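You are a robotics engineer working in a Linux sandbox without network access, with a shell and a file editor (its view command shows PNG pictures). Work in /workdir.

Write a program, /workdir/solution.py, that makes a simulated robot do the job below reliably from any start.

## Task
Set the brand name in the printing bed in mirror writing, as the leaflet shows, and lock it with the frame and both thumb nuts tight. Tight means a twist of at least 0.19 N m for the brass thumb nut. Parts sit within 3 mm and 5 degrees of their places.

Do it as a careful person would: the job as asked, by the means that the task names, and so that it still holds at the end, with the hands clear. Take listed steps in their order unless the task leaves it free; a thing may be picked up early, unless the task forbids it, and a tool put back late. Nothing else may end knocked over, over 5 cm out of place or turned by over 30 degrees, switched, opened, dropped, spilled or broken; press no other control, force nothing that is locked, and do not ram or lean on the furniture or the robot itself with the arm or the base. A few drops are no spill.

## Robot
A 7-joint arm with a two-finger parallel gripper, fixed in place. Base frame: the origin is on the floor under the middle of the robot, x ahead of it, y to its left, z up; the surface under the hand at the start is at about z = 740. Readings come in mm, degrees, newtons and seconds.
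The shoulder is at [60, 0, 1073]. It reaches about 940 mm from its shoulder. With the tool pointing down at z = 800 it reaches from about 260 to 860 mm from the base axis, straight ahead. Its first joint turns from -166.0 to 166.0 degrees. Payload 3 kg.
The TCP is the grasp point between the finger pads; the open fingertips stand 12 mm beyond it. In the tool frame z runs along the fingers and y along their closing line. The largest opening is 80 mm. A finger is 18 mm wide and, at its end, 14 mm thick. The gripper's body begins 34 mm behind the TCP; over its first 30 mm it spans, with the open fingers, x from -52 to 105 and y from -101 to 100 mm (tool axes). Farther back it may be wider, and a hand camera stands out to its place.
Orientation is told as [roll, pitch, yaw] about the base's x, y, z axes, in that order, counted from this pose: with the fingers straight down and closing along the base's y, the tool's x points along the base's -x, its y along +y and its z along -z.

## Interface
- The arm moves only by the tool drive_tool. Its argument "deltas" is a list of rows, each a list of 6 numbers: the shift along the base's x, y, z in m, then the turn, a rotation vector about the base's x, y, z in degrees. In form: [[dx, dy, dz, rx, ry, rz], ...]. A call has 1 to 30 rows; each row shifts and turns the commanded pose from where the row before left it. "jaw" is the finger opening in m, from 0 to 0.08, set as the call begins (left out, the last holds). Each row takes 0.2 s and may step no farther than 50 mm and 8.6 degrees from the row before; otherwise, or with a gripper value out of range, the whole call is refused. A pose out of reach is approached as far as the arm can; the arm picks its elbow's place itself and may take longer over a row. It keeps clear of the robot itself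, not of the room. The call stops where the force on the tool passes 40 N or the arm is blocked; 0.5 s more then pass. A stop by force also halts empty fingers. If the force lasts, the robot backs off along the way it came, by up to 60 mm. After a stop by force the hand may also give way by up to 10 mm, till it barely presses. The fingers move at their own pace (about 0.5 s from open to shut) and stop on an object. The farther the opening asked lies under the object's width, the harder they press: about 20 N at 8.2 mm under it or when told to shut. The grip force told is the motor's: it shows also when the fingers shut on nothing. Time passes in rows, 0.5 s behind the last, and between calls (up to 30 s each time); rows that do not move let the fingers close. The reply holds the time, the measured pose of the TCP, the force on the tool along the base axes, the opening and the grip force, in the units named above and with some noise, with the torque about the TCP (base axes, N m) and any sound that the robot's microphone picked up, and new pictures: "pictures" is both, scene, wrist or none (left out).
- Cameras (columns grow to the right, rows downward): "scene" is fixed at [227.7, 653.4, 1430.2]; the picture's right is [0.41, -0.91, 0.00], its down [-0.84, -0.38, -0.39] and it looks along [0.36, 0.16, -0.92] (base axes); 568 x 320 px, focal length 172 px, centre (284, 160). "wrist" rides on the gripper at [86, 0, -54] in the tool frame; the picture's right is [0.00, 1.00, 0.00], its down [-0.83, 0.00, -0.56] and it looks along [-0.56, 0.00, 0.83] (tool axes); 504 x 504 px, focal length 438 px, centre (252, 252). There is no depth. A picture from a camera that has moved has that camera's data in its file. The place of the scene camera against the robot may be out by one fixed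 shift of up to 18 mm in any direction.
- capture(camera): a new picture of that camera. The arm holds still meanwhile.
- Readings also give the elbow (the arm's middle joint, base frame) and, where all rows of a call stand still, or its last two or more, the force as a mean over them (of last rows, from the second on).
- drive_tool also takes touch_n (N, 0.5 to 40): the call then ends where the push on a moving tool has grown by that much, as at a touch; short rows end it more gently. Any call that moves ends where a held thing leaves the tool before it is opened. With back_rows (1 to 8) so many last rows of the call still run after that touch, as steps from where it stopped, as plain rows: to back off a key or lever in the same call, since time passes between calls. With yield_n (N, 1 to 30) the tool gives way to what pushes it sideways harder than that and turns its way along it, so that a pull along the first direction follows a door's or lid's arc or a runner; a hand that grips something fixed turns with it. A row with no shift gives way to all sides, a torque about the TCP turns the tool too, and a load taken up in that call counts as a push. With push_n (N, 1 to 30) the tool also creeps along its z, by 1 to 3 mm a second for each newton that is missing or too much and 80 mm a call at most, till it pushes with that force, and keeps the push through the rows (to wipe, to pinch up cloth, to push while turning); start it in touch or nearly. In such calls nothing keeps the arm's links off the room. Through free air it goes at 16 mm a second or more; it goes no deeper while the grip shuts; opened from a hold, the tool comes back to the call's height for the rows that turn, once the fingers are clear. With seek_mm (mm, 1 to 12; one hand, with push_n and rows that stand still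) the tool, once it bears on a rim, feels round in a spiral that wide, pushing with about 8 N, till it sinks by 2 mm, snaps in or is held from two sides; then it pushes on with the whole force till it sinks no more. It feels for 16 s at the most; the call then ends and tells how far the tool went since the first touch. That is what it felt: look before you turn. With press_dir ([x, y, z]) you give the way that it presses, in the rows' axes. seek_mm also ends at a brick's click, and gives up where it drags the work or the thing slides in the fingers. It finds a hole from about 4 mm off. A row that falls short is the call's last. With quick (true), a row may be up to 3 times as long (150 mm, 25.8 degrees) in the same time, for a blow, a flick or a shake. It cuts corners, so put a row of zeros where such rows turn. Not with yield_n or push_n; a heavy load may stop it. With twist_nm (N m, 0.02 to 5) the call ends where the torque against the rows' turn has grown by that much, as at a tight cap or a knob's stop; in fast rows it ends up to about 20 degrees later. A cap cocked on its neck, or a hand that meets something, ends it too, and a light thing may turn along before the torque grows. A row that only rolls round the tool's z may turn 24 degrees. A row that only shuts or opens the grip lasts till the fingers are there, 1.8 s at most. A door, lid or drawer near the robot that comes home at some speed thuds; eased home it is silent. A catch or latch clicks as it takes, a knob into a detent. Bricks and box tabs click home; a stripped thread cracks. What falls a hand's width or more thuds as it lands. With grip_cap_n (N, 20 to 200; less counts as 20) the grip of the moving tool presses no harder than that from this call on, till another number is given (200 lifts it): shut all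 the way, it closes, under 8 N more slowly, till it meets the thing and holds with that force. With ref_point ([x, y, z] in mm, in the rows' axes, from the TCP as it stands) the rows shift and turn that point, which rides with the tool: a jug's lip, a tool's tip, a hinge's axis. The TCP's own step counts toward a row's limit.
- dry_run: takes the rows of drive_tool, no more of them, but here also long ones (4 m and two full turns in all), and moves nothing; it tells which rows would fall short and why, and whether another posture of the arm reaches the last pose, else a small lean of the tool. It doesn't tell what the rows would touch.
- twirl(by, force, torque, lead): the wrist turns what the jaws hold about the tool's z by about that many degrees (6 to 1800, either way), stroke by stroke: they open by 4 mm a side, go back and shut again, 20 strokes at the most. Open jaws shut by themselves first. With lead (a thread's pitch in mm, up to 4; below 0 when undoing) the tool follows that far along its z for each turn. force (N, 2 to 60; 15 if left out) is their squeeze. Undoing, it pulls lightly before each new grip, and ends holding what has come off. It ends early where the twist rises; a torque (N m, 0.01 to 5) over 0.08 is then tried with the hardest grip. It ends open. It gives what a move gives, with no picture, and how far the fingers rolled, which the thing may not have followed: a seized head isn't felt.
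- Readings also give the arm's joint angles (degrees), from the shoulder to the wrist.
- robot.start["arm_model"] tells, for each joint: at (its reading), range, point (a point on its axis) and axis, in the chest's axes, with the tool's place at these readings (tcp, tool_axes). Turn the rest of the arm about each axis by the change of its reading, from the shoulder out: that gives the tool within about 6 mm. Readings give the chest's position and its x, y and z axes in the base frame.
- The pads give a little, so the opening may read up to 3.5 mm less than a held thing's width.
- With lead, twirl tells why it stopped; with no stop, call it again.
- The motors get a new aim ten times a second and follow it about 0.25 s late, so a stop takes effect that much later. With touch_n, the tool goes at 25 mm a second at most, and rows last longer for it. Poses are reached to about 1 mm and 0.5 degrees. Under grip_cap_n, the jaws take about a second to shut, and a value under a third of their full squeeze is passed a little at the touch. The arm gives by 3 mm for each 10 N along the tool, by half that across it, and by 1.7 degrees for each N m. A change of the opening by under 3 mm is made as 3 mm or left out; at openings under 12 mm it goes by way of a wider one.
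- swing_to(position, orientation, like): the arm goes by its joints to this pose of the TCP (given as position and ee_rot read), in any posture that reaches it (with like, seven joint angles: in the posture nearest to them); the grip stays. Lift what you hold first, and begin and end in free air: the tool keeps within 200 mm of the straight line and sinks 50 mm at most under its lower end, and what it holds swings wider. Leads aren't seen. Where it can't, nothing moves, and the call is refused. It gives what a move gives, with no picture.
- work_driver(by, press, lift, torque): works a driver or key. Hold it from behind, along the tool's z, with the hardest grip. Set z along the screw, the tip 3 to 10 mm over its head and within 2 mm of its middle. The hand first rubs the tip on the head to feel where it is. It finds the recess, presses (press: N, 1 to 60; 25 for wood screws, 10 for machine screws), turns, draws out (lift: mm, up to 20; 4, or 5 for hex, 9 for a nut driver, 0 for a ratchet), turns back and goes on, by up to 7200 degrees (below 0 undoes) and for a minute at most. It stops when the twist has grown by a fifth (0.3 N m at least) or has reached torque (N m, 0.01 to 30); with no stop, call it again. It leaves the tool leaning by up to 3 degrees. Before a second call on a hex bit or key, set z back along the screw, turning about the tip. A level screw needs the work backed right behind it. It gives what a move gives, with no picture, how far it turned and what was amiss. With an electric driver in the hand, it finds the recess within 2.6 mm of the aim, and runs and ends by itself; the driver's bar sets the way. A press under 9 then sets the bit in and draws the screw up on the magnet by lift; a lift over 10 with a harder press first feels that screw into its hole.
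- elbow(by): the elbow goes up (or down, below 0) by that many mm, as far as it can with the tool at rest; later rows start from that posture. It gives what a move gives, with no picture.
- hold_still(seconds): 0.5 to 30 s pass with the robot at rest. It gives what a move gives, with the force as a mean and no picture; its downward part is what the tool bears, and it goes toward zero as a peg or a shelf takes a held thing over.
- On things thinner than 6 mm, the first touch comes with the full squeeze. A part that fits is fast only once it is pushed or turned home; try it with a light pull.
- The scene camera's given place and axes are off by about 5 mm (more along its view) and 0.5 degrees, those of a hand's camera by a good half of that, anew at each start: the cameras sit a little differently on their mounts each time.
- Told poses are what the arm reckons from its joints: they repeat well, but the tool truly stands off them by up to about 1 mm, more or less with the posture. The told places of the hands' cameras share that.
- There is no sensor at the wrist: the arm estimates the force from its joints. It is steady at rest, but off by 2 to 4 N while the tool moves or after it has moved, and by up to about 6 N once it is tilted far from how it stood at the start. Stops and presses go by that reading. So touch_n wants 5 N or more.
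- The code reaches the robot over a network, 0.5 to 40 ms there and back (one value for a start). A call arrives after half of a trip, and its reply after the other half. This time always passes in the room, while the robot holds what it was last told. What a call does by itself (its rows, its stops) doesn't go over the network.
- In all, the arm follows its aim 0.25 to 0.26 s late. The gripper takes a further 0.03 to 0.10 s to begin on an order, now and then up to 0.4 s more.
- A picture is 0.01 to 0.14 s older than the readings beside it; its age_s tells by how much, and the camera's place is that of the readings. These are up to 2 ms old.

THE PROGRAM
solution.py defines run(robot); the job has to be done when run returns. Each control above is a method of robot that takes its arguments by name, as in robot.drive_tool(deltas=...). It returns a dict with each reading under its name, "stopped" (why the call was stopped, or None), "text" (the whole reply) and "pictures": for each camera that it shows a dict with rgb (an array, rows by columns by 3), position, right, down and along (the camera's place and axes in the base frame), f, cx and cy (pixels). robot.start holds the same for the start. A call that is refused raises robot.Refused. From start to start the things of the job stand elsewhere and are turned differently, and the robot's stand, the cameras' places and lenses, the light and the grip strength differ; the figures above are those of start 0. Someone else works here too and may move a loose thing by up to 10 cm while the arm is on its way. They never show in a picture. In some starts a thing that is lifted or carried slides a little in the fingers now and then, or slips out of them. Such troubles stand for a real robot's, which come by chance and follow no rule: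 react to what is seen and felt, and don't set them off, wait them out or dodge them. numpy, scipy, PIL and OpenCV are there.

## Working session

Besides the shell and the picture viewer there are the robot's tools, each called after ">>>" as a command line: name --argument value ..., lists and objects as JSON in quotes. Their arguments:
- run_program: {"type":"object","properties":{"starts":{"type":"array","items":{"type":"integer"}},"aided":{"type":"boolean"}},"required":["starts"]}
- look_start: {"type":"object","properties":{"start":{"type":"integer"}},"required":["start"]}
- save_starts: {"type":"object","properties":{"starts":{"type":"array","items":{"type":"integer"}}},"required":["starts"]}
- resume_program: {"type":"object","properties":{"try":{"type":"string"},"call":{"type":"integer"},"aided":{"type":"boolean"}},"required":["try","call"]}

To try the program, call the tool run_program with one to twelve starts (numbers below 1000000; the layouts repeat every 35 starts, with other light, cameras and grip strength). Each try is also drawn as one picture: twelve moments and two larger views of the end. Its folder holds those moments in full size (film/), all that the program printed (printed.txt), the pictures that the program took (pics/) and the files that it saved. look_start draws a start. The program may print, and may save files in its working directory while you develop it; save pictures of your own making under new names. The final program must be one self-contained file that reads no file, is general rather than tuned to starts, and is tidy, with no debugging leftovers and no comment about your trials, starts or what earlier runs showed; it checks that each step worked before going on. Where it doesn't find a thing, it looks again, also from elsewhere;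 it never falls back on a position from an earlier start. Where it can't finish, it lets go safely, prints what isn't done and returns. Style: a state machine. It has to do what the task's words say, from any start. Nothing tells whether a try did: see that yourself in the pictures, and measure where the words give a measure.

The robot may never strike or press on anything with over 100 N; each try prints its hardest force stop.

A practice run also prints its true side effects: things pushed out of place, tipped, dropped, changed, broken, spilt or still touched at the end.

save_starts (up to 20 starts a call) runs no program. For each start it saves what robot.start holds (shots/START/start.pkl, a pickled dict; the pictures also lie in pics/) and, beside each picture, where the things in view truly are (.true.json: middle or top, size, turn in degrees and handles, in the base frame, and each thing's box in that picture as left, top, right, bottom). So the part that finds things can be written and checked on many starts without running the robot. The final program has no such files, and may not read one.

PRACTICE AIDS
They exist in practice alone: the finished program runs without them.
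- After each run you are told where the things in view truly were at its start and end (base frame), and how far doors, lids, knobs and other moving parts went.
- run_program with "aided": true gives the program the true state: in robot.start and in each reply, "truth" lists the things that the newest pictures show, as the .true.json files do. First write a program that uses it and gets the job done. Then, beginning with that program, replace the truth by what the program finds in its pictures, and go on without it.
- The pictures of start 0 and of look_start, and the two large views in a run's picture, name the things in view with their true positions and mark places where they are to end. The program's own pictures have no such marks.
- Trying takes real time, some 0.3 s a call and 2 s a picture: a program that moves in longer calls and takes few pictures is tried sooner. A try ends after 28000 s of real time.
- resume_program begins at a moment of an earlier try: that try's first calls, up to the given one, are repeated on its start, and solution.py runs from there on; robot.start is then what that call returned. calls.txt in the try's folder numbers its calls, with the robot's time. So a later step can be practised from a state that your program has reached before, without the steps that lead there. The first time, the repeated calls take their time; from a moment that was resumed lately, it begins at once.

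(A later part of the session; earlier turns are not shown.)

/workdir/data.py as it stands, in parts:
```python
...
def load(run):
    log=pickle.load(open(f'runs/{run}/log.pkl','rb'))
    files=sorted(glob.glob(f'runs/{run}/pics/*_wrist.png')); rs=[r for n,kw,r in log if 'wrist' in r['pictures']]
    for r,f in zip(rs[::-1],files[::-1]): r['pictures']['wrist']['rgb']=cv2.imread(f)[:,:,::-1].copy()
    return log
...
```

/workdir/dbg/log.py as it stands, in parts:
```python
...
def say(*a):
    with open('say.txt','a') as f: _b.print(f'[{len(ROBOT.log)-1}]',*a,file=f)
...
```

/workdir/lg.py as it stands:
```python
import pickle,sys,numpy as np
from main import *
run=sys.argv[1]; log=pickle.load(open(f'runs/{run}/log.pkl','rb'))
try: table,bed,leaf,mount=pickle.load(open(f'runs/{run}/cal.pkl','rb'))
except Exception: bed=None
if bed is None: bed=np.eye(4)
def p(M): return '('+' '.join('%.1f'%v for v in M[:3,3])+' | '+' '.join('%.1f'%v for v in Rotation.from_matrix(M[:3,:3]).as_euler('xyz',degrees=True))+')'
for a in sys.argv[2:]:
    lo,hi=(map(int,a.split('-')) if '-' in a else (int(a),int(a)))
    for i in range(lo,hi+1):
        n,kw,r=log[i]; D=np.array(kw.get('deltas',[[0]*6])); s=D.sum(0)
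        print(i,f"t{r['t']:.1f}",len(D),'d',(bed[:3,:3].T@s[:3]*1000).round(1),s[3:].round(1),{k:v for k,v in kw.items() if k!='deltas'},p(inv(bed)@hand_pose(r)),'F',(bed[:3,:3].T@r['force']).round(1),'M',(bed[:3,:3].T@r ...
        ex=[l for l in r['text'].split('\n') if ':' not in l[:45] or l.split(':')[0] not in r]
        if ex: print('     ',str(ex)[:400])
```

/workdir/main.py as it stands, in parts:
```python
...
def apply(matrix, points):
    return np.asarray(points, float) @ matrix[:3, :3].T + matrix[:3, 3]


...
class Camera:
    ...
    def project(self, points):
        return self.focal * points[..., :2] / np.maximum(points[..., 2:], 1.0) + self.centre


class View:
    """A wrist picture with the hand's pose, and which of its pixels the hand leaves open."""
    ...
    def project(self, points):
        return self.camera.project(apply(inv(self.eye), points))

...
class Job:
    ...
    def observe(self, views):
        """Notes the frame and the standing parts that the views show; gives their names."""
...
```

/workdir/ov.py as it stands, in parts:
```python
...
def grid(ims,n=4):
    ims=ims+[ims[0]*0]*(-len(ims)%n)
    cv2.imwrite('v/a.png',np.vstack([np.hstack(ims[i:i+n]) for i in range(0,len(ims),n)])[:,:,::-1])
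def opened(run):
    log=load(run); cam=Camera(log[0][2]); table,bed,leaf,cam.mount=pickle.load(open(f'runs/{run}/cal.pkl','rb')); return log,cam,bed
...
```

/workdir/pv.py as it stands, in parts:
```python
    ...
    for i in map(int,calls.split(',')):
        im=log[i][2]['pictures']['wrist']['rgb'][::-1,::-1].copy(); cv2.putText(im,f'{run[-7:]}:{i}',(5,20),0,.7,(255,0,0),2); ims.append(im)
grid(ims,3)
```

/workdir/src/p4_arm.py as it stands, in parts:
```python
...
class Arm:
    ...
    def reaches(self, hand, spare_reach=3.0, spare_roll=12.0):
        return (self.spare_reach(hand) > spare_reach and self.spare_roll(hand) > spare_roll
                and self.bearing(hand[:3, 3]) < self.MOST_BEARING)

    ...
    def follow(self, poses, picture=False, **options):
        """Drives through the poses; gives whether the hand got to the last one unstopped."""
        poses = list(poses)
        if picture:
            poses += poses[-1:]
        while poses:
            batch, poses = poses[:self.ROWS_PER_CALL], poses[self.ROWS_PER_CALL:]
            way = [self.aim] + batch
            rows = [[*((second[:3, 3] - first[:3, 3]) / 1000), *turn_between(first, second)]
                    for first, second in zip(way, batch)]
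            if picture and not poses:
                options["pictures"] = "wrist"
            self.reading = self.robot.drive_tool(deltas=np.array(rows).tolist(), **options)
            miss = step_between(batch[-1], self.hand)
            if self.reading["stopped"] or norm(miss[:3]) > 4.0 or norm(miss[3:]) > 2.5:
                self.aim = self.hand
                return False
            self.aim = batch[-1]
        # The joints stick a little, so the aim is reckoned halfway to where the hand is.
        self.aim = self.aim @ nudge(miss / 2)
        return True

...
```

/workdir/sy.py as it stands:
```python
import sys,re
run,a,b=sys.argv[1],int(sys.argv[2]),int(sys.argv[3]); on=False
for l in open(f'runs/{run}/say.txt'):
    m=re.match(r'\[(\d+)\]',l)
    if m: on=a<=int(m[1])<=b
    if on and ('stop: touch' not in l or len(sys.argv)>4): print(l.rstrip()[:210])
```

```bash
cd /workdir && f(){ grep -vE 'swing|stroke|bed change|seated' runs/027_start$1/say.txt | awk '/DROPPED/{f=1} f' | cut -c1-220; }; echo 25; f 25 | head -50; echo 3; f 3 | grep -n "" | sed -n '1,62p' | cut -d: -f2- | tail -32; echo 7; f 7 | head -40
```

```text
25
[113]   DROPPED I at (-3.3 -31.1 54.8 | 0.0 -0.1 169.8)
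[113]   !! Setback dropped on purpose
[113] RECOVER I t=267
[116] SEARCH I t=270
[120]     silhouette 4 like 0.80 tilt 102
[120]     at (-1.2 -69.5 23.6 | -102.3 -0.4 125.6) grasp (-0.0 -11.9 11.6 | -0.0 82.5 -90.0) (12.6, 24.6, 0, False) cost 49 TRUE ([-12.8, -78.4, 19.8], 126, 102)
[120] PICK I t=289
[125]     width 12.8 force 37.3 [0.0, -1.5, -2.3]
[125] SHIFT I t=305
[127]   !! Setback the arm was stopped on its way
[127] RECOVER I t=318
[129] SHIFT I t=320
[130]   !! Setback the arm was stopped on its way
[130] RECOVER I t=322
[132] SHIFT I t=324
[133]   !! Setback the arm was stopped on its way
[133] RECOVER I t=326
[135] SHIFT I t=329
[137]   !! Setback the part 'I' wasn't put down
[137] RECOVER I t=334
[139] SHIFT I t=337
[141]     stop: touch [245.7, 269.1, 767.3] [0.0, 1.4, -1.7] 12.8 
[144]     to (80.0 -140.0 0.0 | 0.0 0.0 40.0) TRUE ([73.4, -132.2, 15.8], 40, 0)
[144] INSPECT I t=348
[145]   !! Setback the arm was stopped on its way
[145] RECOVER I t=349
[148] SEARCH I t=353
[149]   !! Setback the arm was stopped on its way
[149] RECOVER I t=354
[152] SEARCH I t=357
[153]   !! Setback the arm was stopped on its way
[153] RECOVER I t=358
[156] SEARCH I t=361
[157]   !! Setback the arm was stopped on its way
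[157] RECOVER I t=362
[160] SEARCH I t=365
[161]   !! Setback the arm was stopped on its way
[161] RECOVER I t=366
[164] SEARCH I t=368
[165]   !! Setback the arm was stopped on its way
[165] RECOVER I t=369
[168] SEARCH I t=372
[169]   !! Setback the arm was stopped on its way
[169] RECOVER I t=373
[172] SEARCH I t=375
[173]   !! Setback the arm was stopped on its way
[173] RECOVER I t=377
[176] SEARCH I t=379
[177]   !! Setback the arm was stopped on its way
[177] RECOVER I t=380
3
[122] LOCATE L t=306
[123]     at (194.1 -159.9 -0.0 | 0.0 0.0 63.4) grasp (-1.5 0.0 27.0 | 0.0 0.0 180.0) (36.0, 48.0, 0, True) cost 1 TRUE ([194.7, -160.0, 15.6], 64, 0)
[123] PICK L t=310
[128]     held (-1.1 0.2 -26.3 | 0.1 1.1 -179.7) change (0.2 0.2 0.2 | -0.1 -1.0 0.3) m0.65 s1.00
[128]     width 35.2 force 37.8 [1.3, -0.3, -2.0]
[128] SET L t=323
[131]   DROPPED L at (20.3 -17.4 55.7 | 0.1 0.3 7.4)
[131]   !! Setback dropped on purpose
[131] RECOVER L t=328
[133] SET L t=330
[134]   !! Setback the part 'L' isn't seen in the hand
[134] RECOVER L t=332
[136] SHIFT L t=335
[138]     stop: touch [216.3, 502.4, 781.7] [0.2, -0.6, 2.9] 31.0 
[138]   !! Setback the part 'L' wasn't put down
[138] RECOVER L t=341
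[140] SHIFT L t=344
[142]     stop: touch [216.4, 502.1, 781.7] [0.8, -0.3, 2.4] 31.0 
[142]   !! Setback the part 'L' wasn't put down
[142] RECOVER L t=350
[144] SHIFT L t=353
[146]     stop: touch [216.3, 503.7, 781.5] [0.5, -1.4, 3.6] 31.0 
[146]   !! Setback the part 'L' wasn't put down
[146] RECOVER L t=359
[148] SHIFT L t=362
[150]     stop: touch [215.9, 502.8, 781.8] [1.7, 2.3, 1.0] 31.0 
[150]   !! Setback the part 'L' wasn't put down
[150] RECOVER L t=368
[152] SHIFT L t=371
[154]     stop: touch [201.9, 516.9, 781.4] [-0.2, 0.0, 2.7] 31.0 
[154]   !! Setback the part 'L' wasn't put down
[154] RECOVER L t=376
7
[100]   DROPPED R at (41.8 -44.0 55.5 | 0.2 0.1 -16.9)
[100]   !! Setback dropped on purpose
[100] RECOVER R t=251
[103] SEARCH R t=254
[107]     silhouette 4 like 0.81 tilt 92
[107]     at (60.9 -97.9 13.2 | -179.2 87.5 60.4) grasp (-6.5 0.0 27.7 | 0.0 67.5 180.0) (36.0, 48.0, 0, False) cost 37 TRUE ([52.8, -111.9, 10.5], 90, 90)
[107] PICK R t=273
[112]     width 35.4 force 38.1 [-1.2, 1.5, 0.2]
[112] SHIFT R t=291
[113]     stop: stopped in row 18: the held thing left the tool; the commanded pose is now the measured one [398.7, 44.6, 830.8] [-0.4, 0.8, 0.8] 0.0 
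[113]   !! Setback the arm was stopped on its way
[113] RECOVER R t=299
[116] SEARCH R t=302
[120]     silhouette 4 like 0.90 tilt 91
[120]     at (146.9 -150.7 12.0 | -153.1 -88.3 131.2) grasp (6.9 0.0 24.1 | 180.0 82.5 180.0) (36.0, 48.0, 0, False) cost 61 TRUE ([131.7, -145.2, 10.5], 159, 90)
[120] PICK R t=321
[125]     width 35.4 force 38.3 [-1.1, 0.2, 0.6]
[125] SHIFT R t=334
[128]     stop: touch [377.6, -25.9, 772.5] [-1.7, 0.6, 1.0] 35.4 
[131]     to (120.0 -140.0 0.0 | 0.0 0.0 -120.0) TRUE ([130.8, -119.2, 10.5], 60, 90)
[131] INSPECT R t=352
[132]   !! Setback the arm was stopped on its way
[132] RECOVER R t=353
[135] SEARCH R t=355
[136]   !! Setback the arm was stopped on its way
[136] RECOVER R t=356
[139] SEARCH R t=358
[140]   !! Setback the arm was stopped on its way
[140] RECOVER R t=359
[143] SEARCH R t=362
[144]   !! Setback the arm was stopped on its way
[144] RECOVER R t=362
[147] SEARCH R t=365
[148]   !! Setback the arm was stopped on its way
[148] RECOVER R t=366
[151] SEARCH R t=368
[152]   !! Setback the arm was stopped on its way
[152] RECOVER R t=369
[155] SEARCH R t=371
[156]   !! Setback the arm was stopped on its way
```

```bash
cd /workdir && J=1 python3 lg.py 027_start25 143-150 | cut -c1-330; python3 - <<'E'
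import pickle
for run,cs in (('027_start25',(145,149)),('027_start7',(131,132,136))):
    log=pickle.load(open(f'/workdir/runs/{run}/log.pkl','rb'))
    for c in cs: print(run,c,log[c][2]['text'][:900]); print()
E
```

```text
143 t346.4 6 d [ 6.2 -7.4  7.2] [ 0.  0. -0.] {'touch_n': 10.0} (89.0 -150.6 33.5 | 0.0 53.1 -50.0) F [-2.4  1.3 -4.1] M [ 0.21  0.16 -0.15] w 24.8  [-67, 81, 43, 154, -163, 13, -143]
144 t347.5 3 d [ 29.8 -35.6  34.8] [0. 0. 0.] {} (119.0 -185.8 68.5 | 0.0 53.1 -50.0) F [-1.2  2.1 -4.2] M [ 0.25  0.23 -0.2 ] w 24.8  [-75, 70, 46, 160, -162, 4, -143]
145 t349.1 30 d [-111.   107.9  172.1] [   6.1   24.  -198.7] {'jaw': 0.08} (118.6 -186.2 68.6 | 0.0 53.1 -50.5) F [-1.2  1.9 -4.3] M [ 0.29  0.18 -0.18] w 80.0  [-75, 70, 46, 160, -162, 5, -143]
      ["out of reach, approached as far as the arm can: row 3 (row 3: the arm would meet the robot's body; short by 8.0 mm and 7.0 degrees)"]
146 t350.1 2 d [0. 0. 0.] [0. 0. 0.] {} (118.6 -186.2 68.6 | 0.0 53.1 -50.5) F [-1.3  2.  -4.3] M [ 0.28  0.17 -0.18] w 80.0  [-75, 70, 46, 160, -162, 5, -143]
147 t350.8 1 d [0. 0. 0.] [0. 0. 0.] {'jaw': 0.08} (118.6 -186.2 68.6 | 0.0 53.1 -50.5) F [-1.3  2.  -4.3] M [ 0.28  0.17 -0.18] w 80.0  [-75, 70, 46, 160, -162, 5, -143]
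148 t352.9 8 d [ 10.9 -13.2  12.8] [ 0. -0. -0.] {'touch_n': 15.0} (129.4 -198.3 81.7 | 0.0 53.1 -50.5) F [-2.6  1.6 -3.6] M [ 0.06  0.1  -0.27] w 80.0  [-78, 66, 47, 162, -161, 1, -142]
149 t354.1 30 d [-42.7   9.4 178.5] [   6.5   22.3 -201.5] {'jaw': 0.08} (129.4 -198.3 82.6 | 0.4 52.8 -50.5) F [-1.3  1.5 -4. ] M [ 0.19  0.13 -0.07] w 80.0  [-79, 65, 48, 162, -161, 2, -142]
      ["out of reach, approached as far as the arm can: row 3 (row 3: the arm would meet the robot's body; short by 6.0 mm and 7.0 degrees)"]
150 t355.1 2 d [0. 0. 0.] [0. 0. 0.] {} (129.5 -198.4 82.5 | 0.4 52.8 -50.5) F [-1.6  1.3 -3.9] M [ 0.21  0.1  -0.1 ] w 80.0  [-79, 65, 48, 162, -161, 2, -142]
027_start25 145 t: 349.1
position: [240.8, 213.9, 808.8]
ee_rot: [0.0, 53.1, -95.5]
force: [0.5, 2.2, -4.3]
moment: [0.33, -0.08, -0.18]
grip_width: 80.0
grip_force: 0.0
joint angles: [-75.2, 70.0, 45.8, 160.3, -162.1, 4.9, -142.6]
elbow: [198.0, -290.9, 1126.9]
out of reach, approached as far as the arm can: row 3 (row 3: the arm would meet the robot's body; short by 8.0 mm and 7.0 degrees)
joints allow a turn about the tool's z of: [0.0, -70.0]
chest position: [0.1, 0.2, 1073.1]
chest axes: [[1.0, 0.0, 0.0], [0.0, 1.0, 0.0], [0.0, 0.0, 1.0]]

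027_start25 149 t: 354.1
position: [239.9, 197.6, 822.8]
ee_rot: [0.4, 52.8, -95.5]
force: [0.1, 2.0, -4.0]
moment: [0.23, -0.04, -0.07]
grip_width: 80.0
grip_force: 0.0
joint angles: [-78.6, 65.3, 47.6, 162.4, -161.3, 1.9, -142.4]
elbow: [180.9, -292.2, 1153.9]
out of reach, approached as far as the arm can: row 3 (row 3: the arm would meet the robot's body; short by 6.0 mm and 7.0 degrees)
joints allow a turn about the tool's z of: [0.0, -70.0]
chest position: [0.1, 0.2, 1073.1]
chest axes: [[1.0, 0.0, 0.0], [0.0, 1.0, 0.0], [0.0, 0.0, 1.0]]

027_start7 131 t: 351.6
position: [353.1, -11.7, 794.0]
ee_rot: [0.0, 53.1, 149.9]
force: [0.1, 2.3, 0.3]
moment: [-0.1, -0.07, -0.09]
grip_width: 48.4
grip_force: 0.1
joint angles: [-26.0, 9.9, 35.6, 173.7, -138.4, 58.2, -3.9]
elbow: [189.1, -10.0, 1372.8]
out of reach, approached as far as the arm can: row 2 (row 2: joint 4 at its end (1 is at the shoulder); short by 16.0 mm and 0.0 degrees)
joints allow a turn about the tool's z of: [120.0, -200.0]
chest position: [-0.2, -0.0, 1073.1]
chest axes: [[1.0, 0.0, 0.0001], [0.0, 1.0, 0.0], [-0.0001, 0.0, 1.0]]

027_start7 132 t: 352.8
position: [353.5, -11.6, 802.0]
ee_rot: [-0.2, 52.9, 149.9]
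force: [-0.6, 0.7, 0.2]
moment: [-0.03, -0.23, 0.07]
grip_width: 80.0
grip_force: 0.0
joint angles: [14.4, 5.4, -1.9, 173.7, -137.2, 52.1, -0.5]
elbow: [169.1, 24.9, 1380.1]
out of reach, approached as far as the arm can: row 1 (row 1: joint 4 at its end (1 is at the shoulder); short by 6.0 mm and 0.0 degrees)
joints allow a turn about the tool's z of: [120.0, -200.0]
chest position: [-0.1, -0.0, 1073.1]
chest axes: [[1.0, 0.0, 0.0], [0.0, 1.0, 0.0], [0.0, 0.0, 1.0]]

027_start7 136 t: 356.1
position: [352.7, -10.8, 804.3]
ee_rot: [-0.1, 53.0, 149.8]
force: [0.1, 1.0, -0.2]
moment: [-0.02, -0.09, 0.04]
grip_width: 80.0
grip_force: 0.1
joint angles: [33.7, 5.1, -20.0, 173.7, -136.4, 50.7, 0.4]
elbow: [163.1, 34.9, 1381.0]
out of reach, approached as far as the arm can: row 1 (row 1: joint 4 at its end (1 is at the shoulder); short by 14.0 mm and 0.0 degrees)
joints allow a turn about the tool's z of: [120.0, 0.0]
chest position: [-0.1, -0.1, 1073.1]
chest axes: [[1.0, 0.0, 0.0], [0.0, 1.0, 0.0001], [0.0, -0.0001, 1.0]]
```

```bash
cd /workdir && f(){ grep -vE 'swing|stroke|bed change|seated|held \(|stop: touch|width|RECOVER|INSPECT' runs/027_start$1/say.txt | awk '/DROPPED/{f=1} f' | cut -c1-200; }; echo 20; f 20 | head -70 ; echo 18; f 18 | awk '/DROPPED frame/{f=1} f' | head -30
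```

```text
20
[72]   DROPPED A at (38.6 -1.2 56.1 | -0.1 0.1 2.0)
[72]   !! Setback dropped on purpose
[79] SEARCH A t=221
[83]     silhouette 4 like 0.94 tilt 15
[83]     at (41.8 -4.3 17.4 | -15.2 -0.6 -2.1) grasp (0.0 0.0 32.0 | 0.0 0.0 180.0) (36.0, 48.0, 0, False) cost 27 TRUE ([41.6, -0.4, 33.2], -1, 15)
[83] PICK A t=239
[88] SHIFT A t=255
[93]     to (140.0 180.0 0.0 | 0.0 0.0 -80.0) TRUE ([139.4, 181.6, 16.2], -79, 0)
[96] LOCATE A t=276
[97]     at (139.6 180.7 -0.0 | 0.0 0.0 -79.1) grasp (0.0 0.0 27.0 | 0.0 0.0 180.0) (36.0, 48.0, 0, True) cost 0 TRUE ([139.3, 181.2, 16.2], -79, 0)
[97] PICK A t=280
[102] SET A t=290
[117] LOCATE R t=316
[118]     at (-83.5 -98.3 0.0 | 0.0 0.0 -145.2) grasp (-0.1 0.0 27.0 | 0.0 0.0 180.0) (36.0, 48.0, 0, True) cost 1 TRUE ([-83.4, -98.9, 16.2], -145, 0)
[118] PICK R t=319
[123] SET R t=331
[136] LOCATE L t=358
[137]     at (208.0 -28.1 0.0 | 0.0 0.0 39.8) grasp (-1.5 0.0 27.0 | 0.0 0.0 180.0) (36.0, 48.0, 0, True) cost 1 TRUE ([207.6, -27.6, 16.3], 40, 0)
[137] PICK L t=362
[142] SET L t=375
[156] LOCATE I t=399
[157]     at (128.1 -125.2 0.0 | 0.0 0.0 45.8) grasp (5.2 -0.0 27.0 | 0.0 0.0 -0.0) (36.0, 48.0, 0, True) cost 1 TRUE ([128.2, -125.7, 16.3], 46, 0)
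[157] PICK I t=403
[162] SET I t=414
[165]   DROPPED I at (3.3 -18.2 54.5 | -0.0 -0.1 161.4)
[165]   !! Setback dropped on purpose
[168] SEARCH I t=424
[172]     silhouette 4 like 0.88 tilt 90
[172]     at (103.9 -122.5 7.1 | 81.9 -87.9 -102.3) grasp (12.0 -0.0 25.0 | 180.0 -90.0 0.0) (36.0, 48.0, 0, False) cost 84 TRUE ([88.6, -117.3, 6.3], 21, 90)
[172] PICK I t=442
[177] SHIFT I t=456
[182]     to (100.0 -120.0 0.1 | 0.0 0.0 -20.0) TRUE ([92.9, -117.3, 6.3], -19, 90)
[185] LOCATE I t=480
[189]     at (100.9 -120.5 0.0 | 0.0 0.0 -20.0) TRUE ([93.8, -117.7, 6.2], -19, 90)
[189] SEARCH I t=499
[193]     silhouette 4 like 0.81 tilt 94
[193]     at (109.4 -122.8 8.1 | -176.7 -85.7 158.9) grasp (11.1 0.0 1.4 | 180.0 67.5 180.0) (44.0, 56.0, 0, False) cost 95 TRUE ([93.8, -117.7, 6.2], -19, 90)
[193] PICK I t=518
[198] SHIFT I t=532
[203]     to (100.0 -120.0 0.0 | 0.0 0.0 -20.0) TRUE ([90.2, -115.6, 6.2], -21, 90)
[205] LOCATE I t=552
[209]     at (99.8 -119.3 0.0 | 0.0 0.0 -20.0) TRUE ([90.0, -114.9, 6.2], -21, 90)
[209] SEARCH I t=571
[213]     silhouette 4 like 0.81 tilt 95
[213]     at (104.7 -120.3 8.7 | -166.0 -85.1 145.2) grasp (11.6 -0.0 21.9 | 180.0 -75.0 -0.0) (36.0, 48.0, 0, False) cost 102 TRUE ([90.0, -114.9, 6.2], -21, 90)
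[213] PICK I t=589
[218] SHIFT I t=604
[223]     to (100.0 -120.0 0.0 | 0.0 0.0 -20.0) TRUE ([87.2, -114.9, 6.2], -22, 90)
[226] LOCATE I t=624
[230]     at (100.0 -119.9 0.0 | 0.0 0.0 -20.0) TRUE ([87.2, -114.9, 6.2], -22, 90)
[230] SEARCH I t=643
[234]     silhouette 4 like 0.80 tilt 93
[234]     at (102.6 -120.5 8.0 | 170.8 -86.6 167.2) grasp (6.9 -0.0 5.1 | 180.0 -82.5 -0.0) (44.0, 56.0, 0, False) cost 101 TRUE ([87.2, -114.9, 6.2], -22, 90)
[234] PICK I t=662
[239] SHIFT I t=677
[244]     to (100.0 -120.0 0.0 | 0.0 0.0 -20.0) TRUE ([87.9, -115.6, 6.2], -19, 90)
[247] LOCATE I t=697
[251]     at (100.0 -121.1 0.0 | 0.0 0.0 -20.1) TRUE ([87.9, -116.6, 6.2], -19, 90)
[251] SEARCH I t=716
[255]     silhouette 4 like 0.80 tilt 93
[255]     at (103.3 -121.8 7.7 | -178.2 -86.5 160.1) grasp (11.1 0.0 1.4 | 180.0 67.5 180.0) (44.0, 56.0, 0, False) cost 95 TRUE ([87.9, -116.6, 6.2], -19, 90)
[255] PICK I t=735
[260] SHIFT I t=748
[265]     to (100.0 -120.0 0.0 | 0.0 0.0 -20.0) TRUE ([90.7, -116.6, 6.2], -20, 90)
[267] LOCATE I t=768
[271]     at (99.9 -119.3 0.1 | 0.0 0.0 -19.9) TRUE ([90.6, -115.9, 6.3], -20, 90)
[271] SEARCH I t=787
[275]     silhouette 4 like 0.80 tilt 88
[275]     at (104.5 -122.1 6.3 | -33.0 87.9 126.1) grasp (-11.1 0.0 20.4 | 180.0 67.5 -0.0) (36.0, 48.0, 0, False) cost 86 TRUE ([90.6, -115.9, 6.3], -20, 90)
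[275] PICK I t=806
18
[260]   DROPPED frame at (23.1 24.4 75.2 | 0.0 -0.8 -27.2)
[260]   !! Setback dropped on purpose
[263] SEARCH frame t=664
[267]     at (24.2 37.3 33.1 | 31.7 2.6 161.9) grasp (119.1 8.6 15.9 | 0.0 -30.0 -90.0) (53.8, 65.8, 7, False) cost 29 TRUE ([24.9, 38.6, 34.3], 162, 31) ([43.4, 106.4, 6.3], 1, 0)
[267] PICK frame t=683
[272] SHIFT frame t=697
[277]     to (-0.0 -140.0 0.2 | 0.0 0.0 -180.0) TRUE ([-0.9, -139.6, 1.3], 180, 0) ([43.4, 106.4, 6.3], 1, 0)
[280] LOCATE frame t=718
[281]     at (-0.6 -139.3 0.2 | 0.0 0.0 -180.0) grasp (-16.0 0.0 13.0 | 0.0 0.0 0.0) (56.0, 68.0, 4, True) cost 3 TRUE ([-0.8, -139.6, 1.3], 180, 0) ([43.6, 106.4, 6.3], 1, 0)
[281] PICK frame t=721
[286] SET frame t=734
[302] LOCATE first nut t=760
[303]     at (195.3 -84.3 0.2 | 0.0 0.0 44.9) grasp (0.0 0.0 14.0 | 0.0 0.0 40.0) (25.0, 37.0, 0, True) cost 0 TRUE ([-214.6, -42.4, 6.3], 178, 0) ([195.5, -83.9, 6.3], -34, 0)
[303] PICK first nut t=764
[308] SET first nut t=774
[311]     stop:  [521.7, 472.4, 809.9] [-1.1, -0.8, -0.2] 0.0 thud, thud
[311]   DROPPED first nut at (135.0 -5.7 55.4 | -0.1 0.1 136.0)
[311]   !! Setback dropped on purpose
[318] SEARCH first nut t=801
[322]     silhouette 4 None
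[322] SURVEY first nut t=819
[332]     loose ['second nut', 'first nut']
[332] LOCATE first nut t=854
[336]     at (-52.4 -23.1 0.2 | 0.0 0.0 44.9) TRUE ([-214.8, -42.2, 6.3], 178, 0) ([567.5, 447.7, -733.7], 151, 180)
[336] SEARCH first nut t=875
[340]     silhouette 4 None
[340] SURVEY first nut t=894
[350]     loose ['second nut', 'first nut']
[350] LOCATE first nut t=930
[354]     at (-51.7 -23.0 0.2 | 0.0 0.0 44.9) TRUE ([-214.8, -42.2, 6.3], 178, 0) ([567.5, 447.7, -733.7], 151, 180)
```

```bash
cd /workdir && f(){ grep -vE 'swing|stroke|bed change|seated|held \(|stop: touch|width|RECOVER|INSPECT' runs/027_start$1/say.txt | awk '/DROPPED first/{f=1} f' | cut -c1-200; }; for s in 23 24 0; do echo == $s; f $s | head -48; done
```

```text
== 23
[311]   DROPPED first nut at (152.9 31.3 55.6 | 0.0 0.1 138.3)
[311]   !! Setback dropped on purpose
[314] SEARCH first nut t=789
[318]     at (187.1 6.5 0.1 | 0.0 0.0 89.9) TRUE ([-185.5, -132.8, 6.4], -91, 0) ([187.8, 7.4, 6.4], 85, 180)
[320] LOCATE first nut t=815
[321]     at (187.3 6.9 0.1 | 0.0 0.0 89.9) grasp (0.0 0.0 14.0 | 0.0 0.0 60.0) (25.0, 37.0, 0, True) cost 1 TRUE ([-185.3, -132.5, 6.4], -91, 0) ([188.0, 7.7, 6.4], 85, 180)
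[321] PICK first nut t=819
[325]   !! Setback the part 'first nut' wasn't gripped
[328] SEARCH first nut t=835
[332]     at (227.4 -14.9 0.1 | 0.0 0.0 89.9) TRUE ([-185.3, -132.5, 6.4], -91, 0) ([228.0, -13.3, 6.4], 88, 180)
[334] LOCATE first nut t=862
[335]     at (227.2 -15.0 0.1 | 0.0 0.0 89.9) grasp (0.0 0.0 14.0 | 0.0 0.0 0.0) (25.0, 37.0, 0, True) cost 0 TRUE ([-185.5, -132.5, 6.4], -91, 0) ([227.7, -13.2, 6.4], 88, 180)
[335] PICK first nut t=866
[336]   !! Setback the part 'first nut' isn't where it was
[339] SEARCH first nut t=873
[343]     at (226.7 -14.6 0.1 | 0.0 0.0 89.9) TRUE ([-185.5, -132.5, 6.4], -91, 0) ([227.7, -13.2, 6.4], 88, 180)
[347] SEARCH frame t=909
[351]     at (0.0 0.2 22.1 | 0.4 0.0 0.1) grasp (16.0 -0.0 13.0 | 0.0 0.0 180.0) (56.0, 68.0, 4, True) cost 39 TRUE ([0.1, 0.3, 23.4], 0, 0) ([-63.6, 118.4, 6.4], 2, 0)
[351] PICK frame t=926
[356] SHIFT frame t=941
[361]     to (20.0 -140.0 0.1 | 0.0 0.0 -0.0) TRUE ([19.7, -139.8, 1.4], 0, 0) ([-63.6, 118.4, 6.4], 2, 0)
[363] LOCATE M t=962
[364]     at (74.5 5.3 0.1 | 0.0 0.0 -0.3) grasp (0.0 0.0 38.0 | 0.0 0.0 180.0) (36.0, 48.0, 0, False) cost 29 TRUE ([75.7, -0.1, 27.4], 0, 0)
[364] PICK M t=965
[365]   !! Setback the part 'M' isn't where it was
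[368] SEARCH M t=973
[372]     silhouette 4 like 0.77 tilt 3
[372]     at (74.9 0.8 13.7 | 1.6 2.0 -0.2) grasp (0.0 0.0 27.0 | 0.0 0.0 180.0) (36.0, 48.0, 0, True) cost 2 TRUE ([75.7, -0.1, 27.4], 0, 0)
[372] PICK M t=992
[373]   !! Setback the part 'M' isn't where it was
[376] SEARCH M t=1007
[380]     silhouette 4 like 0.76 tilt 4
[380]     at (73.6 -0.3 11.8 | -0.9 3.6 0.4) grasp (0.0 0.0 28.0 | 0.0 0.0 0.0) (36.0, 48.0, 0, False) cost 21 TRUE ([75.7, -0.1, 27.4], 0, 0)
[380] PICK M t=1026
[385] SHIFT M t=1042
[390]     to (100.0 80.0 0.1 | 0.0 0.0 80.0) TRUE ([99.9, 80.8, 15.4], 80, 0)
[392] LOCATE M t=1062
[393]     at (100.1 81.3 0.0 | 0.0 0.0 80.2) grasp (0.0 0.0 27.0 | 0.0 0.0 180.0) (36.0, 48.0, 0, True) cost 2 TRUE ([100.0, 80.9, 15.4], 80, 0)
[393] PICK M t=1065
[398] SET M t=1080
[407] LOCATE frame t=1102
[408]     at (19.3 -140.2 0.1 | 0.0 0.0 0.0) grasp (28.0 -0.0 13.0 | 0.0 0.0 180.0) (56.0, 68.0, 4, True) cost 5 TRUE ([19.3, -140.2, 1.4], 0, 0) ([-64.1, 118.0, 6.4], 2, 0)
[408] PICK frame t=1105
[413] SET frame t=1118
[429] LOCATE first nut t=1143
[430]     at (227.5 -14.7 0.1 | 0.0 0.0 89.9) grasp (0.0 0.0 14.0 | 0.0 0.0 0.0) (25.0, 37.0, 0, True) cost 0 TRUE ([-185.3, -132.9, 6.4], -91, 0) ([227.8, -13.2, 6.4], 88, 180)
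[430] PICK first nut t=1147
[431]   !! Setback the part 'first nut' isn't where it was
== 24
[345]   DROPPED first nut at (168.3 -9.5 55.2 | 0.1 0.1 122.3)
[345]   !! Setback dropped on purpose
[348] SEARCH first nut t=822
[352]     at (168.0 -9.6 -0.1 | 0.0 0.0 89.9) TRUE ([169.3, -10.6, 6.2], -67, 0)
[355] LOCATE first nut t=849
[356]     at (168.2 -10.4 -0.1 | 0.0 0.0 89.8) grasp (0.0 0.0 14.0 | 0.0 0.0 80.0) (25.0, 37.0, 0, True) cost 10 TRUE ([169.4, -11.1, 6.2], -67, 0)
[356] PICK first nut t=853
[361] SET first nut t=865
[369] TIGHTEN first nut t=875
[509]     twist 0.23 0.17 0.13 0.02 0.21 0.27 0.13 0.12 0.10 0.01 0.18 0.32 27.0
[514] LOCATE second nut t=1051
[515]     at (-246.6 108.5 -0.0 | 0.0 0.0 90.0) grasp (0.0 0.0 14.0 | 0.0 0.0 40.0) (25.0, 37.0, 0, True) cost 0 TRUE ([-244.6, 108.0, 6.2], -41, 0) ([131.5, -0.7, 33.2], -133, 0)
[515] PICK second nut t=1054
[520] SET second nut t=1065
[523]   DROPPED second nut at (-148.9 17.0 55.3 | -0.0 -0.3 155.1)
[523]   !! Setback dropped on purpose
[526] SEARCH second nut t=1073
[530]     at (-185.5 16.0 -0.1 | 0.0 0.0 90.0) TRUE ([-183.5, 17.0, 6.2], -164, 180) ([131.5, -0.7, 33.2], -133, 0)
[533] LOCATE second nut t=1100
[534]     at (-184.1 15.5 -0.1 | 0.0 0.0 90.0) grasp (0.0 0.0 14.0 | 0.0 0.0 120.0) (25.0, 37.0, 0, True) cost 1 TRUE ([-183.5, 16.8, 6.2], -164, 180) ([131.5, -1.1, 33.2], -133, 0)
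[534] PICK second nut t=1103
[539] SET second nut t=1116
[539] SHIFT second nut t=1116
[544]     to (-200.0 40.0 -0.1 | 0.0 0.0 100.0) TRUE ([-203.5, 39.7, 6.2], 176, 180) ([131.5, -1.1, 33.2], -133, 0)
[547] LOCATE second nut t=1136
[548]     at (-205.3 38.9 -0.1 | 0.0 0.0 90.0) grasp (0.0 0.0 14.0 | 0.0 0.0 40.0) (25.0, 37.0, 0, True) cost 0 TRUE ([-204.0, 40.0, 6.2], 176, 180) ([131.1, -0.8, 33.2], -133, 0)
[548] PICK second nut t=1139
[553] SET second nut t=1150
[553] SHIFT second nut t=1150
[558]     to (-200.0 40.0 -0.1 | 0.0 0.0 140.0) TRUE ([-202.0, 44.0, 6.2], -175, 180) ([131.1, -0.8, 33.2], -133, 0)
[561] LOCATE second nut t=1169
[562]     at (-202.9 42.6 -0.1 | 0.0 0.0 90.0) grasp (0.0 0.0 14.0 | 0.0 0.0 20.0) (25.0, 37.0, 0, True) cost 0 TRUE ([-201.5, 43.8, 6.2], -175, 180) ([131.5, -1.1, 33.2], -133, 0)
[562] PICK second nut t=1172
[567] SET second nut t=1182
[567] SHIFT second nut t=1182
[572]     to (-220.0 40.0 -0.1 | 0.0 0.0 100.0) TRUE ([-219.5, 44.8, 6.2], 176, 179) ([131.5, -1.1, 33.2], -133, 0)
[575] LOCATE second nut t=1202
[576]     at (-221.1 44.2 -0.1 | 0.0 0.0 90.0) grasp (0.0 0.0 14.0 | 0.0 0.0 40.0) (25.0, 37.0, 0, True) cost 0 TRUE ([-220.0, 45.0, 6.2], 176, 179) ([131.0, -1.0, 33.2], -133, 0)
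[576] PICK second nut t=1205
[581] SET second nut t=1215
[581] SHIFT second nut t=1215
[586]     to (-220.0 40.0 -0.1 | 0.0 0.0 120.0) TRUE ([-221.0, 45.0, 6.2], 166, 180) ([131.0, -1.0, 33.2], -133, 0)
[589] LOCATE second nut t=1234
[590]     at (-221.8 43.6 -0.1 | 0.0 0.0 89.9) grasp (0.0 0.0 14.0 | 0.0 0.0 60.0) (25.0, 37.0, 0, True) cost 0 TRUE ([-220.9, 44.9, 6.2], 166, 180) ([131.1, -1.4, 33.2], -133, 0)
[590] PICK second nut t=1238
[591]   !! Setback the part 'second nut' isn't where it was
[594] SEARCH second nut t=1244
[598]     at (-223.2 45.4 -0.1 | 0.0 0.0 89.9) TRUE ([-220.9, 44.9, 6.2], 166, 180) ([131.1, -1.4, 33.2], -133, 0)
== 0
[394]   DROPPED first nut at (152.9 6.8 55.5 | -0.3 0.0 129.9)
[394]   !! Setback dropped on purpose
[397] SEARCH first nut t=1037
[401]     silhouette 4 like 0.74 tilt 93
[401]     at (233.7 6.9 12.5 | 96.6 -67.5 -102.4) grasp (6.1 3.5 9.0 | -30.0 90.0 0.0) (25.0, 37.0, 0, False) cost 68 TRUE ([-205.7, 19.3, 6.3], 65, 0) ([226.3, 7.0, 12.3], -93, 90)
[401] PICK first nut t=1055
[406] SHIFT first nut t=1071
[411]     to (240.0 0.0 -0.2 | 0.0 0.0 -0.0) TRUE ([-205.7, 19.3, 6.3], 65, 0) ([244.7, -0.1, 6.3], -67, 0)
[414] LOCATE first nut t=1092
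[415]     at (244.5 -0.2 -0.2 | 0.0 0.0 44.9) grasp (0.0 0.0 14.0 | 0.0 0.0 40.0) (25.0, 37.0, 0, True) cost 0 TRUE ([-205.7, 19.3, 6.3], 65, 0) ([244.7, -0.8, 6.3], -67, 0)
[415] PICK first nut t=1097
[420] SET first nut t=1107
[428] TIGHTEN first nut t=1117
[568]     twist 0.00 0.10 -0.05 0.25 0.18 0.14 0.08 -0.04 -0.04 0.18 0.25 0.03 20.6
[574] LOCATE second nut t=1287
[575]     at (-207.0 18.7 -0.2 | 0.0 0.0 45.1) grasp (0.0 0.0 14.0 | 0.0 0.0 80.0) (25.0, 37.0, 0, True) cost 0 TRUE ([-206.7, 18.5, 6.3], 65, 0) ([130.0, -0.5, 33.3], -38, 0)
[575] PICK second nut t=1290
[580] SET second nut t=1300
[583]   DROPPED second nut at (-138.5 1.3 55.1 | 0.2 -0.1 75.3)
[583]   !! Setback dropped on purpose
[591] SEARCH second nut t=1328
[595]     silhouette 4 None
[595] SURVEY second nut t=1346
[605]     silhouette 10 None
[605]     loose []
[605] SURVEY second nut t=1382
[615]     loose ['second nut']
[615] LOCATE second nut t=1423
[619]     at (115.6 -13.9 -0.2 | 0.0 0.0 45.0) TRUE ([-155.7, 269.7, 12.3], -95, 90) ([130.2, -0.3, 33.3], -38, 0)
[619] SEARCH second nut t=1443
[623]     silhouette 4 None
[623] SURVEY second nut t=1462
[634]     silhouette 10 None
[634]     loose []
[634] SURVEY second nut t=1499
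[644]     silhouette 10 None
[644]     loose []
[644] GIVE_UP second nut t=1539
[644] WITHDRAW second nut t=1539
```

```bash
cd /workdir
cat > crop.py <<'E'
# crop.py RUN:calls:x,y,z(bed frame) ... : magnified crops about a point
from ov import *
ims=[]; R=int(os.environ.get('R',45))
for a in sys.argv[1:]:
    run,calls,p=a.split(':'); log,cam,bed=opened(run); P=apply(bed,[float(v) for v in p.split(',')])
    for i in map(int,calls.split(',')):
        v=View(log[i][2],cam); u=v.project(P); im=log[i][2]['pictures']['wrist']['rgb']
        im=cv2.getRectSubPix(im,(2*R,2*R),(float(u[0]),float(u[1]))); im=cv2.resize(im,(360,360),interpolation=cv2.INTER_CUBIC)[::-1,::-1].copy()
        cv2.putText(im,f'{run[-7:]}:{i}',(5,20),0,.6,(255,0,0),2); ims.append(im)
grid(ims,4)
E
python3 crop.py 027_start24:527,528,529,530,534,535,539:-184,17,7 027_start24:356:169,-11,7 027_start23:315,316,317,318:188,7,7; python3 sy.py 027_start23 339 348; python3 sy.py 027_start24 534 540
```

```text
[339] SEARCH first nut t=873
[343]     at (226.7 -14.6 0.1 | 0.0 0.0 89.9) TRUE ([-185.5, -132.5, 6.4], -91, 0) ([227.7, -13.2, 6.4], 88, 180)
[343] INSPECT first nut t=890
[345]     seated 2 M NO (1.7 1.0 -2.8 | 0.0 0.0 0.5) m0.81
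[345]     seated 2 A NO (1.2 1.2 -2.7 | 0.0 0.0 0.2) m0.69
[345]     seated 2 R NO (1.1 1.3 -2.2 | 0.0 0.0 0.1) m0.73
[345]     seated 2 L NO (1.1 1.0 -1.9 | 0.0 0.0 -0.2) m0.76
[346]     seated 3 M NO (1.8 0.8 -1.9 | 0.0 0.0 0.4) m0.67
[347]     seated 4 M NO (1.6 0.8 -1.7 | 0.0 0.0 0.8) m0.50
[347] SEARCH frame t=909
[534]     at (-184.1 15.5 -0.1 | 0.0 0.0 90.0) grasp (0.0 0.0 14.0 | 0.0 0.0 120.0) (25.0, 37.0, 0, True) cost 1 TRUE ([-183.5, 16.8, 6.2], -164, 180) ([131.5, -1.1, 33.2], -133, 0)
[534] PICK second nut t=1103
[539]     held (-3.3 -0.2 -11.4 | 5.7 -0.2 -90.0) change (-4.8 -0.2 2.7 | -0.2 -5.7 -0.0) m0.53 s0.99
[539]     width 23.7 force 27.1 [0.4, 1.1, -1.4]
[539] SET second nut t=1116
[539] SHIFT second nut t=1116
```

View /workdir/v/a.png

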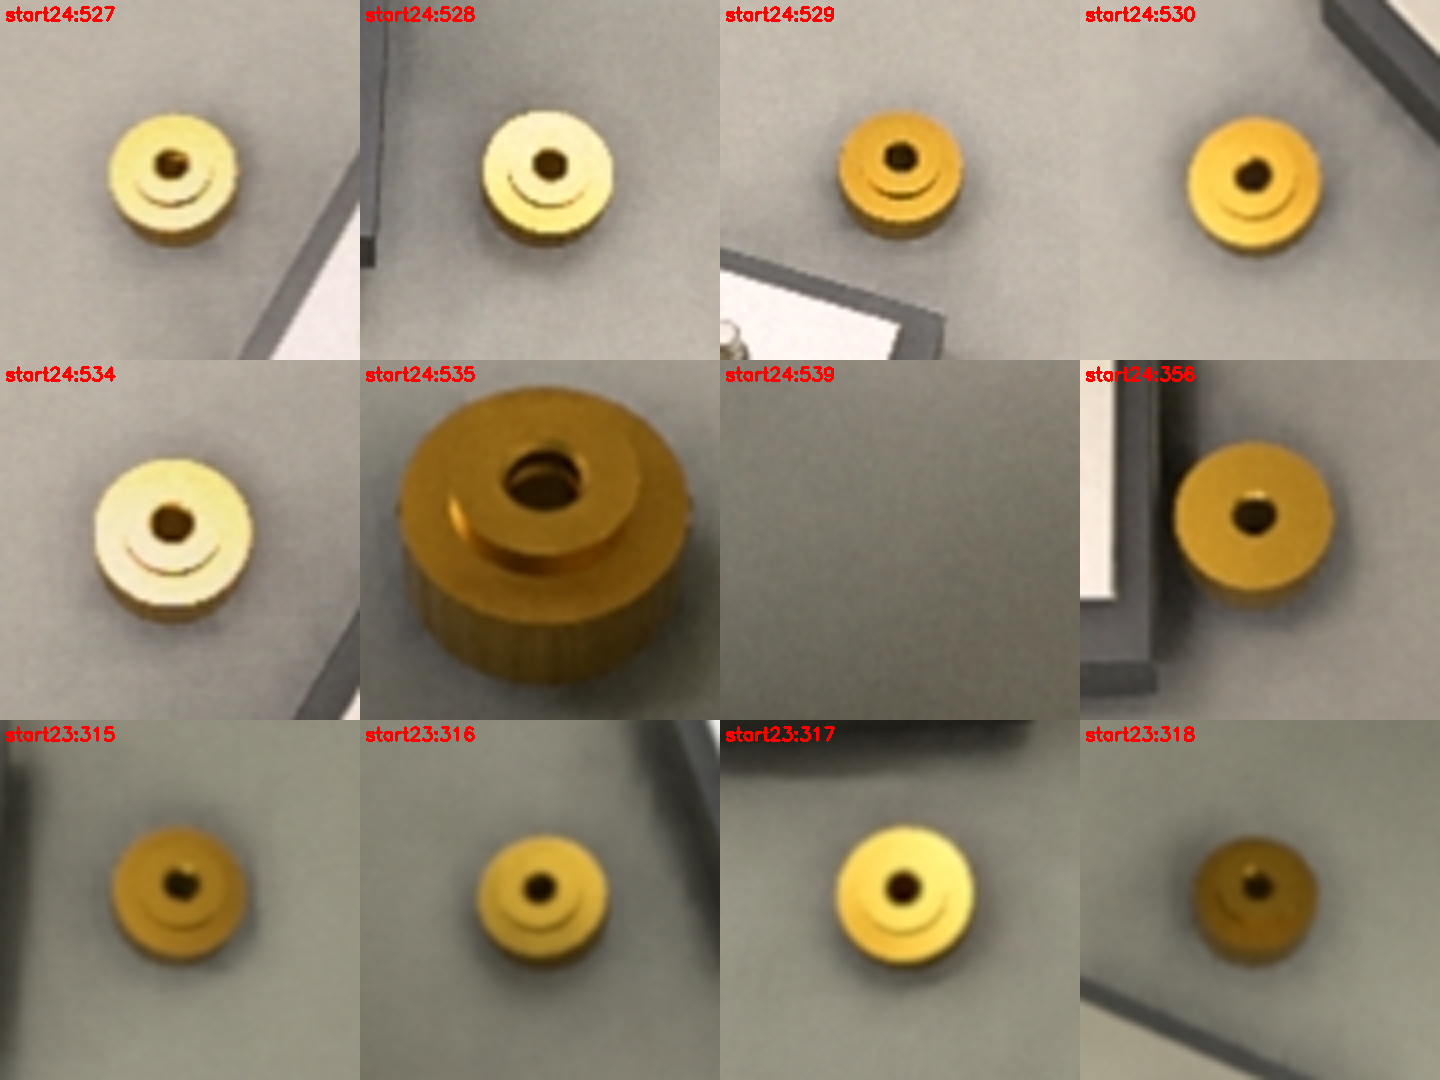

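```bash
cd /workdir && python3 - <<'E'
import re,glob,numpy as np
for r in sorted(glob.glob('runs/02[367]_*')):
    part=None; rows=[]; lone=[]; nuts=[]
    for l in open(r+'/say.txt'):
        m=re.match(r'\[(\d+)\] [A-Z_]+ (.*) t=',l)
        if m: part=m[2]
        m=re.match(r'\[(\d+)\] +seated (\d) (.*) (ok|NO) \(([^)]*)\) m(.*)',l)
        if m:
            v=[float(x) for x in m[5].replace('|','').split()]+[float(m[6])]
            if len(m[3])==1: (rows if part=='frame' else lone).append(v)
            elif m[3]=='frame': fr=v
            else: nuts.append(v)
    f=lambda a:'x %4.1f..%4.1f y %4.1f..%4.1f z %4.1f..%4.1f m%.2f'%(*np.c_[np.min(a,0),np.max(a,0)][:3].ravel(),np.min(a,0)[-1]) if len(a) else ''
    if rows: print(r[5:].ljust(12),f(lone),'|| framed',f(rows),'|| fr z%.1f m%.2f'%(fr[2],fr[-1]),'nutz',[n[2] for n in nuts])
E
```

```text
023_start19  x -0.3.. 0.8 y  0.1.. 1.0 z -0.1.. 0.9 m0.78 || framed x -0.3.. 1.1 y  0.2.. 0.8 z -0.4.. 0.7 m0.74 || fr z-0.7 m0.99 nutz [-0.2, -0.2]
023_start25  x -0.4.. 0.6 y -0.5.. 0.5 z  0.1.. 1.1 m0.78 || framed x  0.6.. 1.1 y -0.3.. 0.6 z -0.4.. 0.6 m0.78 || fr z-0.3 m0.98 nutz [0.1, -0.0]
023_start26  x -0.6.. 0.8 y -0.5.. 0.7 z -0.3.. 1.5 m0.74 || framed x  0.3.. 0.9 y -0.4.. 0.8 z -0.7.. 0.9 m0.74 || fr z0.1 m0.97 nutz [-0.1, -0.4]
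023_start27  x -0.4.. 0.8 y -0.1.. 0.7 z  0.2.. 0.9 m0.78 || framed x -0.1.. 1.2 y -0.1.. 0.7 z -0.1.. 1.0 m0.78 || fr z-0.7 m0.95 nutz [-0.4, -0.2]
023_start3   x -0.1.. 1.0 y  0.1.. 0.7 z -0.2.. 1.1 m0.77 || framed x -0.0.. 1.3 y  0.0.. 0.6 z -0.4.. 0.4 m0.75 || fr z-0.5 m0.95 nutz [-0.3, -0.2]
023_start30  x  0.0.. 1.0 y -0.1.. 0.8 z  0.0.. 1.4 m0.74 || framed x  0.2.. 1.3 y -0.2.. 0.8 z -0.4.. 1.3 m0.75 || fr z-0.6 m0.98 nutz [-0.0, -0.2]
023_start33  x -0.1.. 0.9 y  0.2.. 1.0 z -0.0.. 1.3 m0.75 || framed x -0.2.. 1.3 y  0.3.. 1.0 z -1.1.. 0.6 m0.74 || fr z-0.9 m0.90 nutz [-0.2, -0.2]
023_start7   x -0.5.. 0.7 y -0.3.. 1.2 z -0.7.. 1.7 m0.69 || framed x  0.3.. 1.0 y -0.2.. 0.6 z -1.0..-0.3 m0.74 || fr z-0.4 m0.98 nutz [-0.0, -0.0]
023_start8   x -0.2.. 0.8 y  0.3.. 1.0 z -0.0.. 0.8 m0.78 || framed x -0.3.. 1.1 y  0.0.. 0.7 z -0.4.. 0.2 m0.79 || fr z-0.6 m0.94 nutz [-0.3, -0.2]
023_start9   x -0.3.. 0.7 y -0.4.. 0.5 z  0.2.. 1.1 m0.76 || framed x -0.2.. 0.9 y -0.4.. 0.5 z -0.1.. 1.1 m0.77 || fr z-0.5 m0.98 nutz [0.2, -0.1]
026_start1   x -0.2.. 0.4 y  0.0.. 0.9 z -0.0.. 0.9 m0.79 || framed x  0.1.. 0.9 y -0.2.. 0.7 z -0.7.. 0.1 m0.79 || fr z-0.8 m0.94 nutz [-0.4, -0.2]
026_start10  x -0.1.. 0.9 y -0.1.. 0.8 z -0.1.. 1.4 m0.75 || framed x  0.2.. 1.1 y  0.1.. 0.6 z -0.7.. 0.0 m0.75 || fr z-0.6 m0.96 nutz [0.0, -0.3]
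026_start11  x -0.0.. 0.8 y  0.1.. 0.8 z  0.4.. 1.0 m0.81 || framed x -0.1.. 1.0 y  0.1.. 0.7 z  0.1.. 0.7 m0.94 || fr z-0.6 m0.93 nutz [-0.0, -0.4]
026_start12  x -0.8.. 0.9 y -0.2.. 0.4 z -0.2.. 1.5 m0.74 || framed x -0.5.. 1.2 y  0.1.. 0.7 z -0.7.. 0.0 m0.74 || fr z-0.8 m0.86 nutz [0.0, -0.4]
026_start13  x -0.6.. 1.0 y -0.3.. 0.5 z -0.1.. 1.1 m0.77 || framed x  0.2.. 1.2 y -0.2.. 0.6 z -0.5.. 0.2 m0.75 || fr z-0.5 m0.99 nutz [-0.3, -0.3]
026_start14  x -0.4.. 0.5 y  0.1.. 0.8 z -0.5.. 1.5 m0.71 || framed x  0.0.. 0.9 y  0.1.. 0.7 z -1.0.. 0.3 m0.75 || fr z-0.0 m0.92 nutz [0.2, -0.1]
026_start15  x -1.0.. 0.9 y -0.2.. 0.5 z -0.4.. 1.4 m0.73 || framed x -0.2.. 1.0 y  0.0.. 0.7 z -1.0.. 0.2 m0.75 || fr z-0.4 m0.92 nutz [0.2, -0.3]
026_start16  x -0.2.. 0.7 y -0.4.. 0.6 z -0.4.. 1.5 m0.73 || framed x -0.3.. 1.1 y -0.0.. 0.8 z -1.1.. 0.1 m0.73 || fr z-0.5 m0.92 nutz [-0.1, -0.4]
026_start17  x -0.5.. 1.0 y  0.3.. 1.0 z -0.3.. 1.5 m0.75 || framed x -0.3.. 1.1 y  0.4.. 1.0 z -0.8.. 0.2 m0.74 || fr z-0.2 m0.90 nutz [-0.4, -0.1]
026_start2   x -0.2.. 1.0 y -0.4.. 0.6 z  0.0.. 1.2 m0.77 || framed x  0.7.. 1.2 y -0.1.. 0.7 z -0.7.. 0.4 m0.79 || fr z-0.6 m0.94 nutz [-0.3, -0.2]
026_start27  x -0.2.. 0.6 y -0.1.. 0.7 z  0.1.. 0.9 m0.78 || framed x  0.2.. 1.3 y -0.2.. 0.6 z -0.2.. 1.0 m0.78 || fr z-0.6 m0.91 nutz [-0.3, -0.2]
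026_start5   x  0.1.. 1.0 y  0.1.. 0.8 z -0.1.. 1.3 m0.75 || framed x  0.2.. 1.1 y  0.4.. 0.7 z -0.7.. 0.5 m0.75 || fr z-0.5 m0.91 nutz [-0.1, -0.2]
027_start0   x -1.2.. 0.6 y  0.4.. 1.0 z -0.5.. 1.4 m0.71 || framed x -0.6.. 1.1 y -0.5.. 0.9 z -1.4.. 0.6 m0.70 || fr z-0.4 m0.92 nutz [0.4, 5.7, 4.7, 7.3]
027_start18  x -4.0.. 0.3 y -1.3.. 5.0 z -0.8.. 5.4 m0.17 || framed x  0.2.. 0.9 y -0.0.. 1.0 z -0.7.. 0.3 m0.73 || fr z-0.4 m0.92 nutz [5.9, 7.1, 7.3]
027_start23  x -1.0.. 1.8 y  0.2.. 1.3 z -2.8.. 1.4 m0.50 || framed x -0.0.. 1.0 y -0.4.. 1.1 z -1.5.. 0.3 m0.73 || fr z-0.8 m0.96 nutz []
027_start24  x -0.4.. 0.7 y  0.2.. 1.0 z -0.2.. 1.4 m0.72 || framed x  0.5.. 1.2 y -0.2.. 0.8 z -0.5.. 0.9 m0.73 || fr z-0.8 m0.99 nutz [-0.1]
027_start28  x -0.3.. 0.8 y  0.3.. 0.9 z -0.4.. 1.2 m0.73 || framed x -0.2.. 1.1 y -0.4.. 0.7 z -0.7.. 0.6 m0.75 || fr z-0.2 m0.93 nutz [-0.0, -0.2]
027_start29  x -0.9.. 0.8 y  0.0.. 0.8 z  0.0.. 1.1 m0.00 || framed x -0.4.. 1.0 y -0.3.. 0.6 z -0.4.. 1.3 m0.75 || fr z-0.3 m0.90 nutz [-0.1, -0.2]
```

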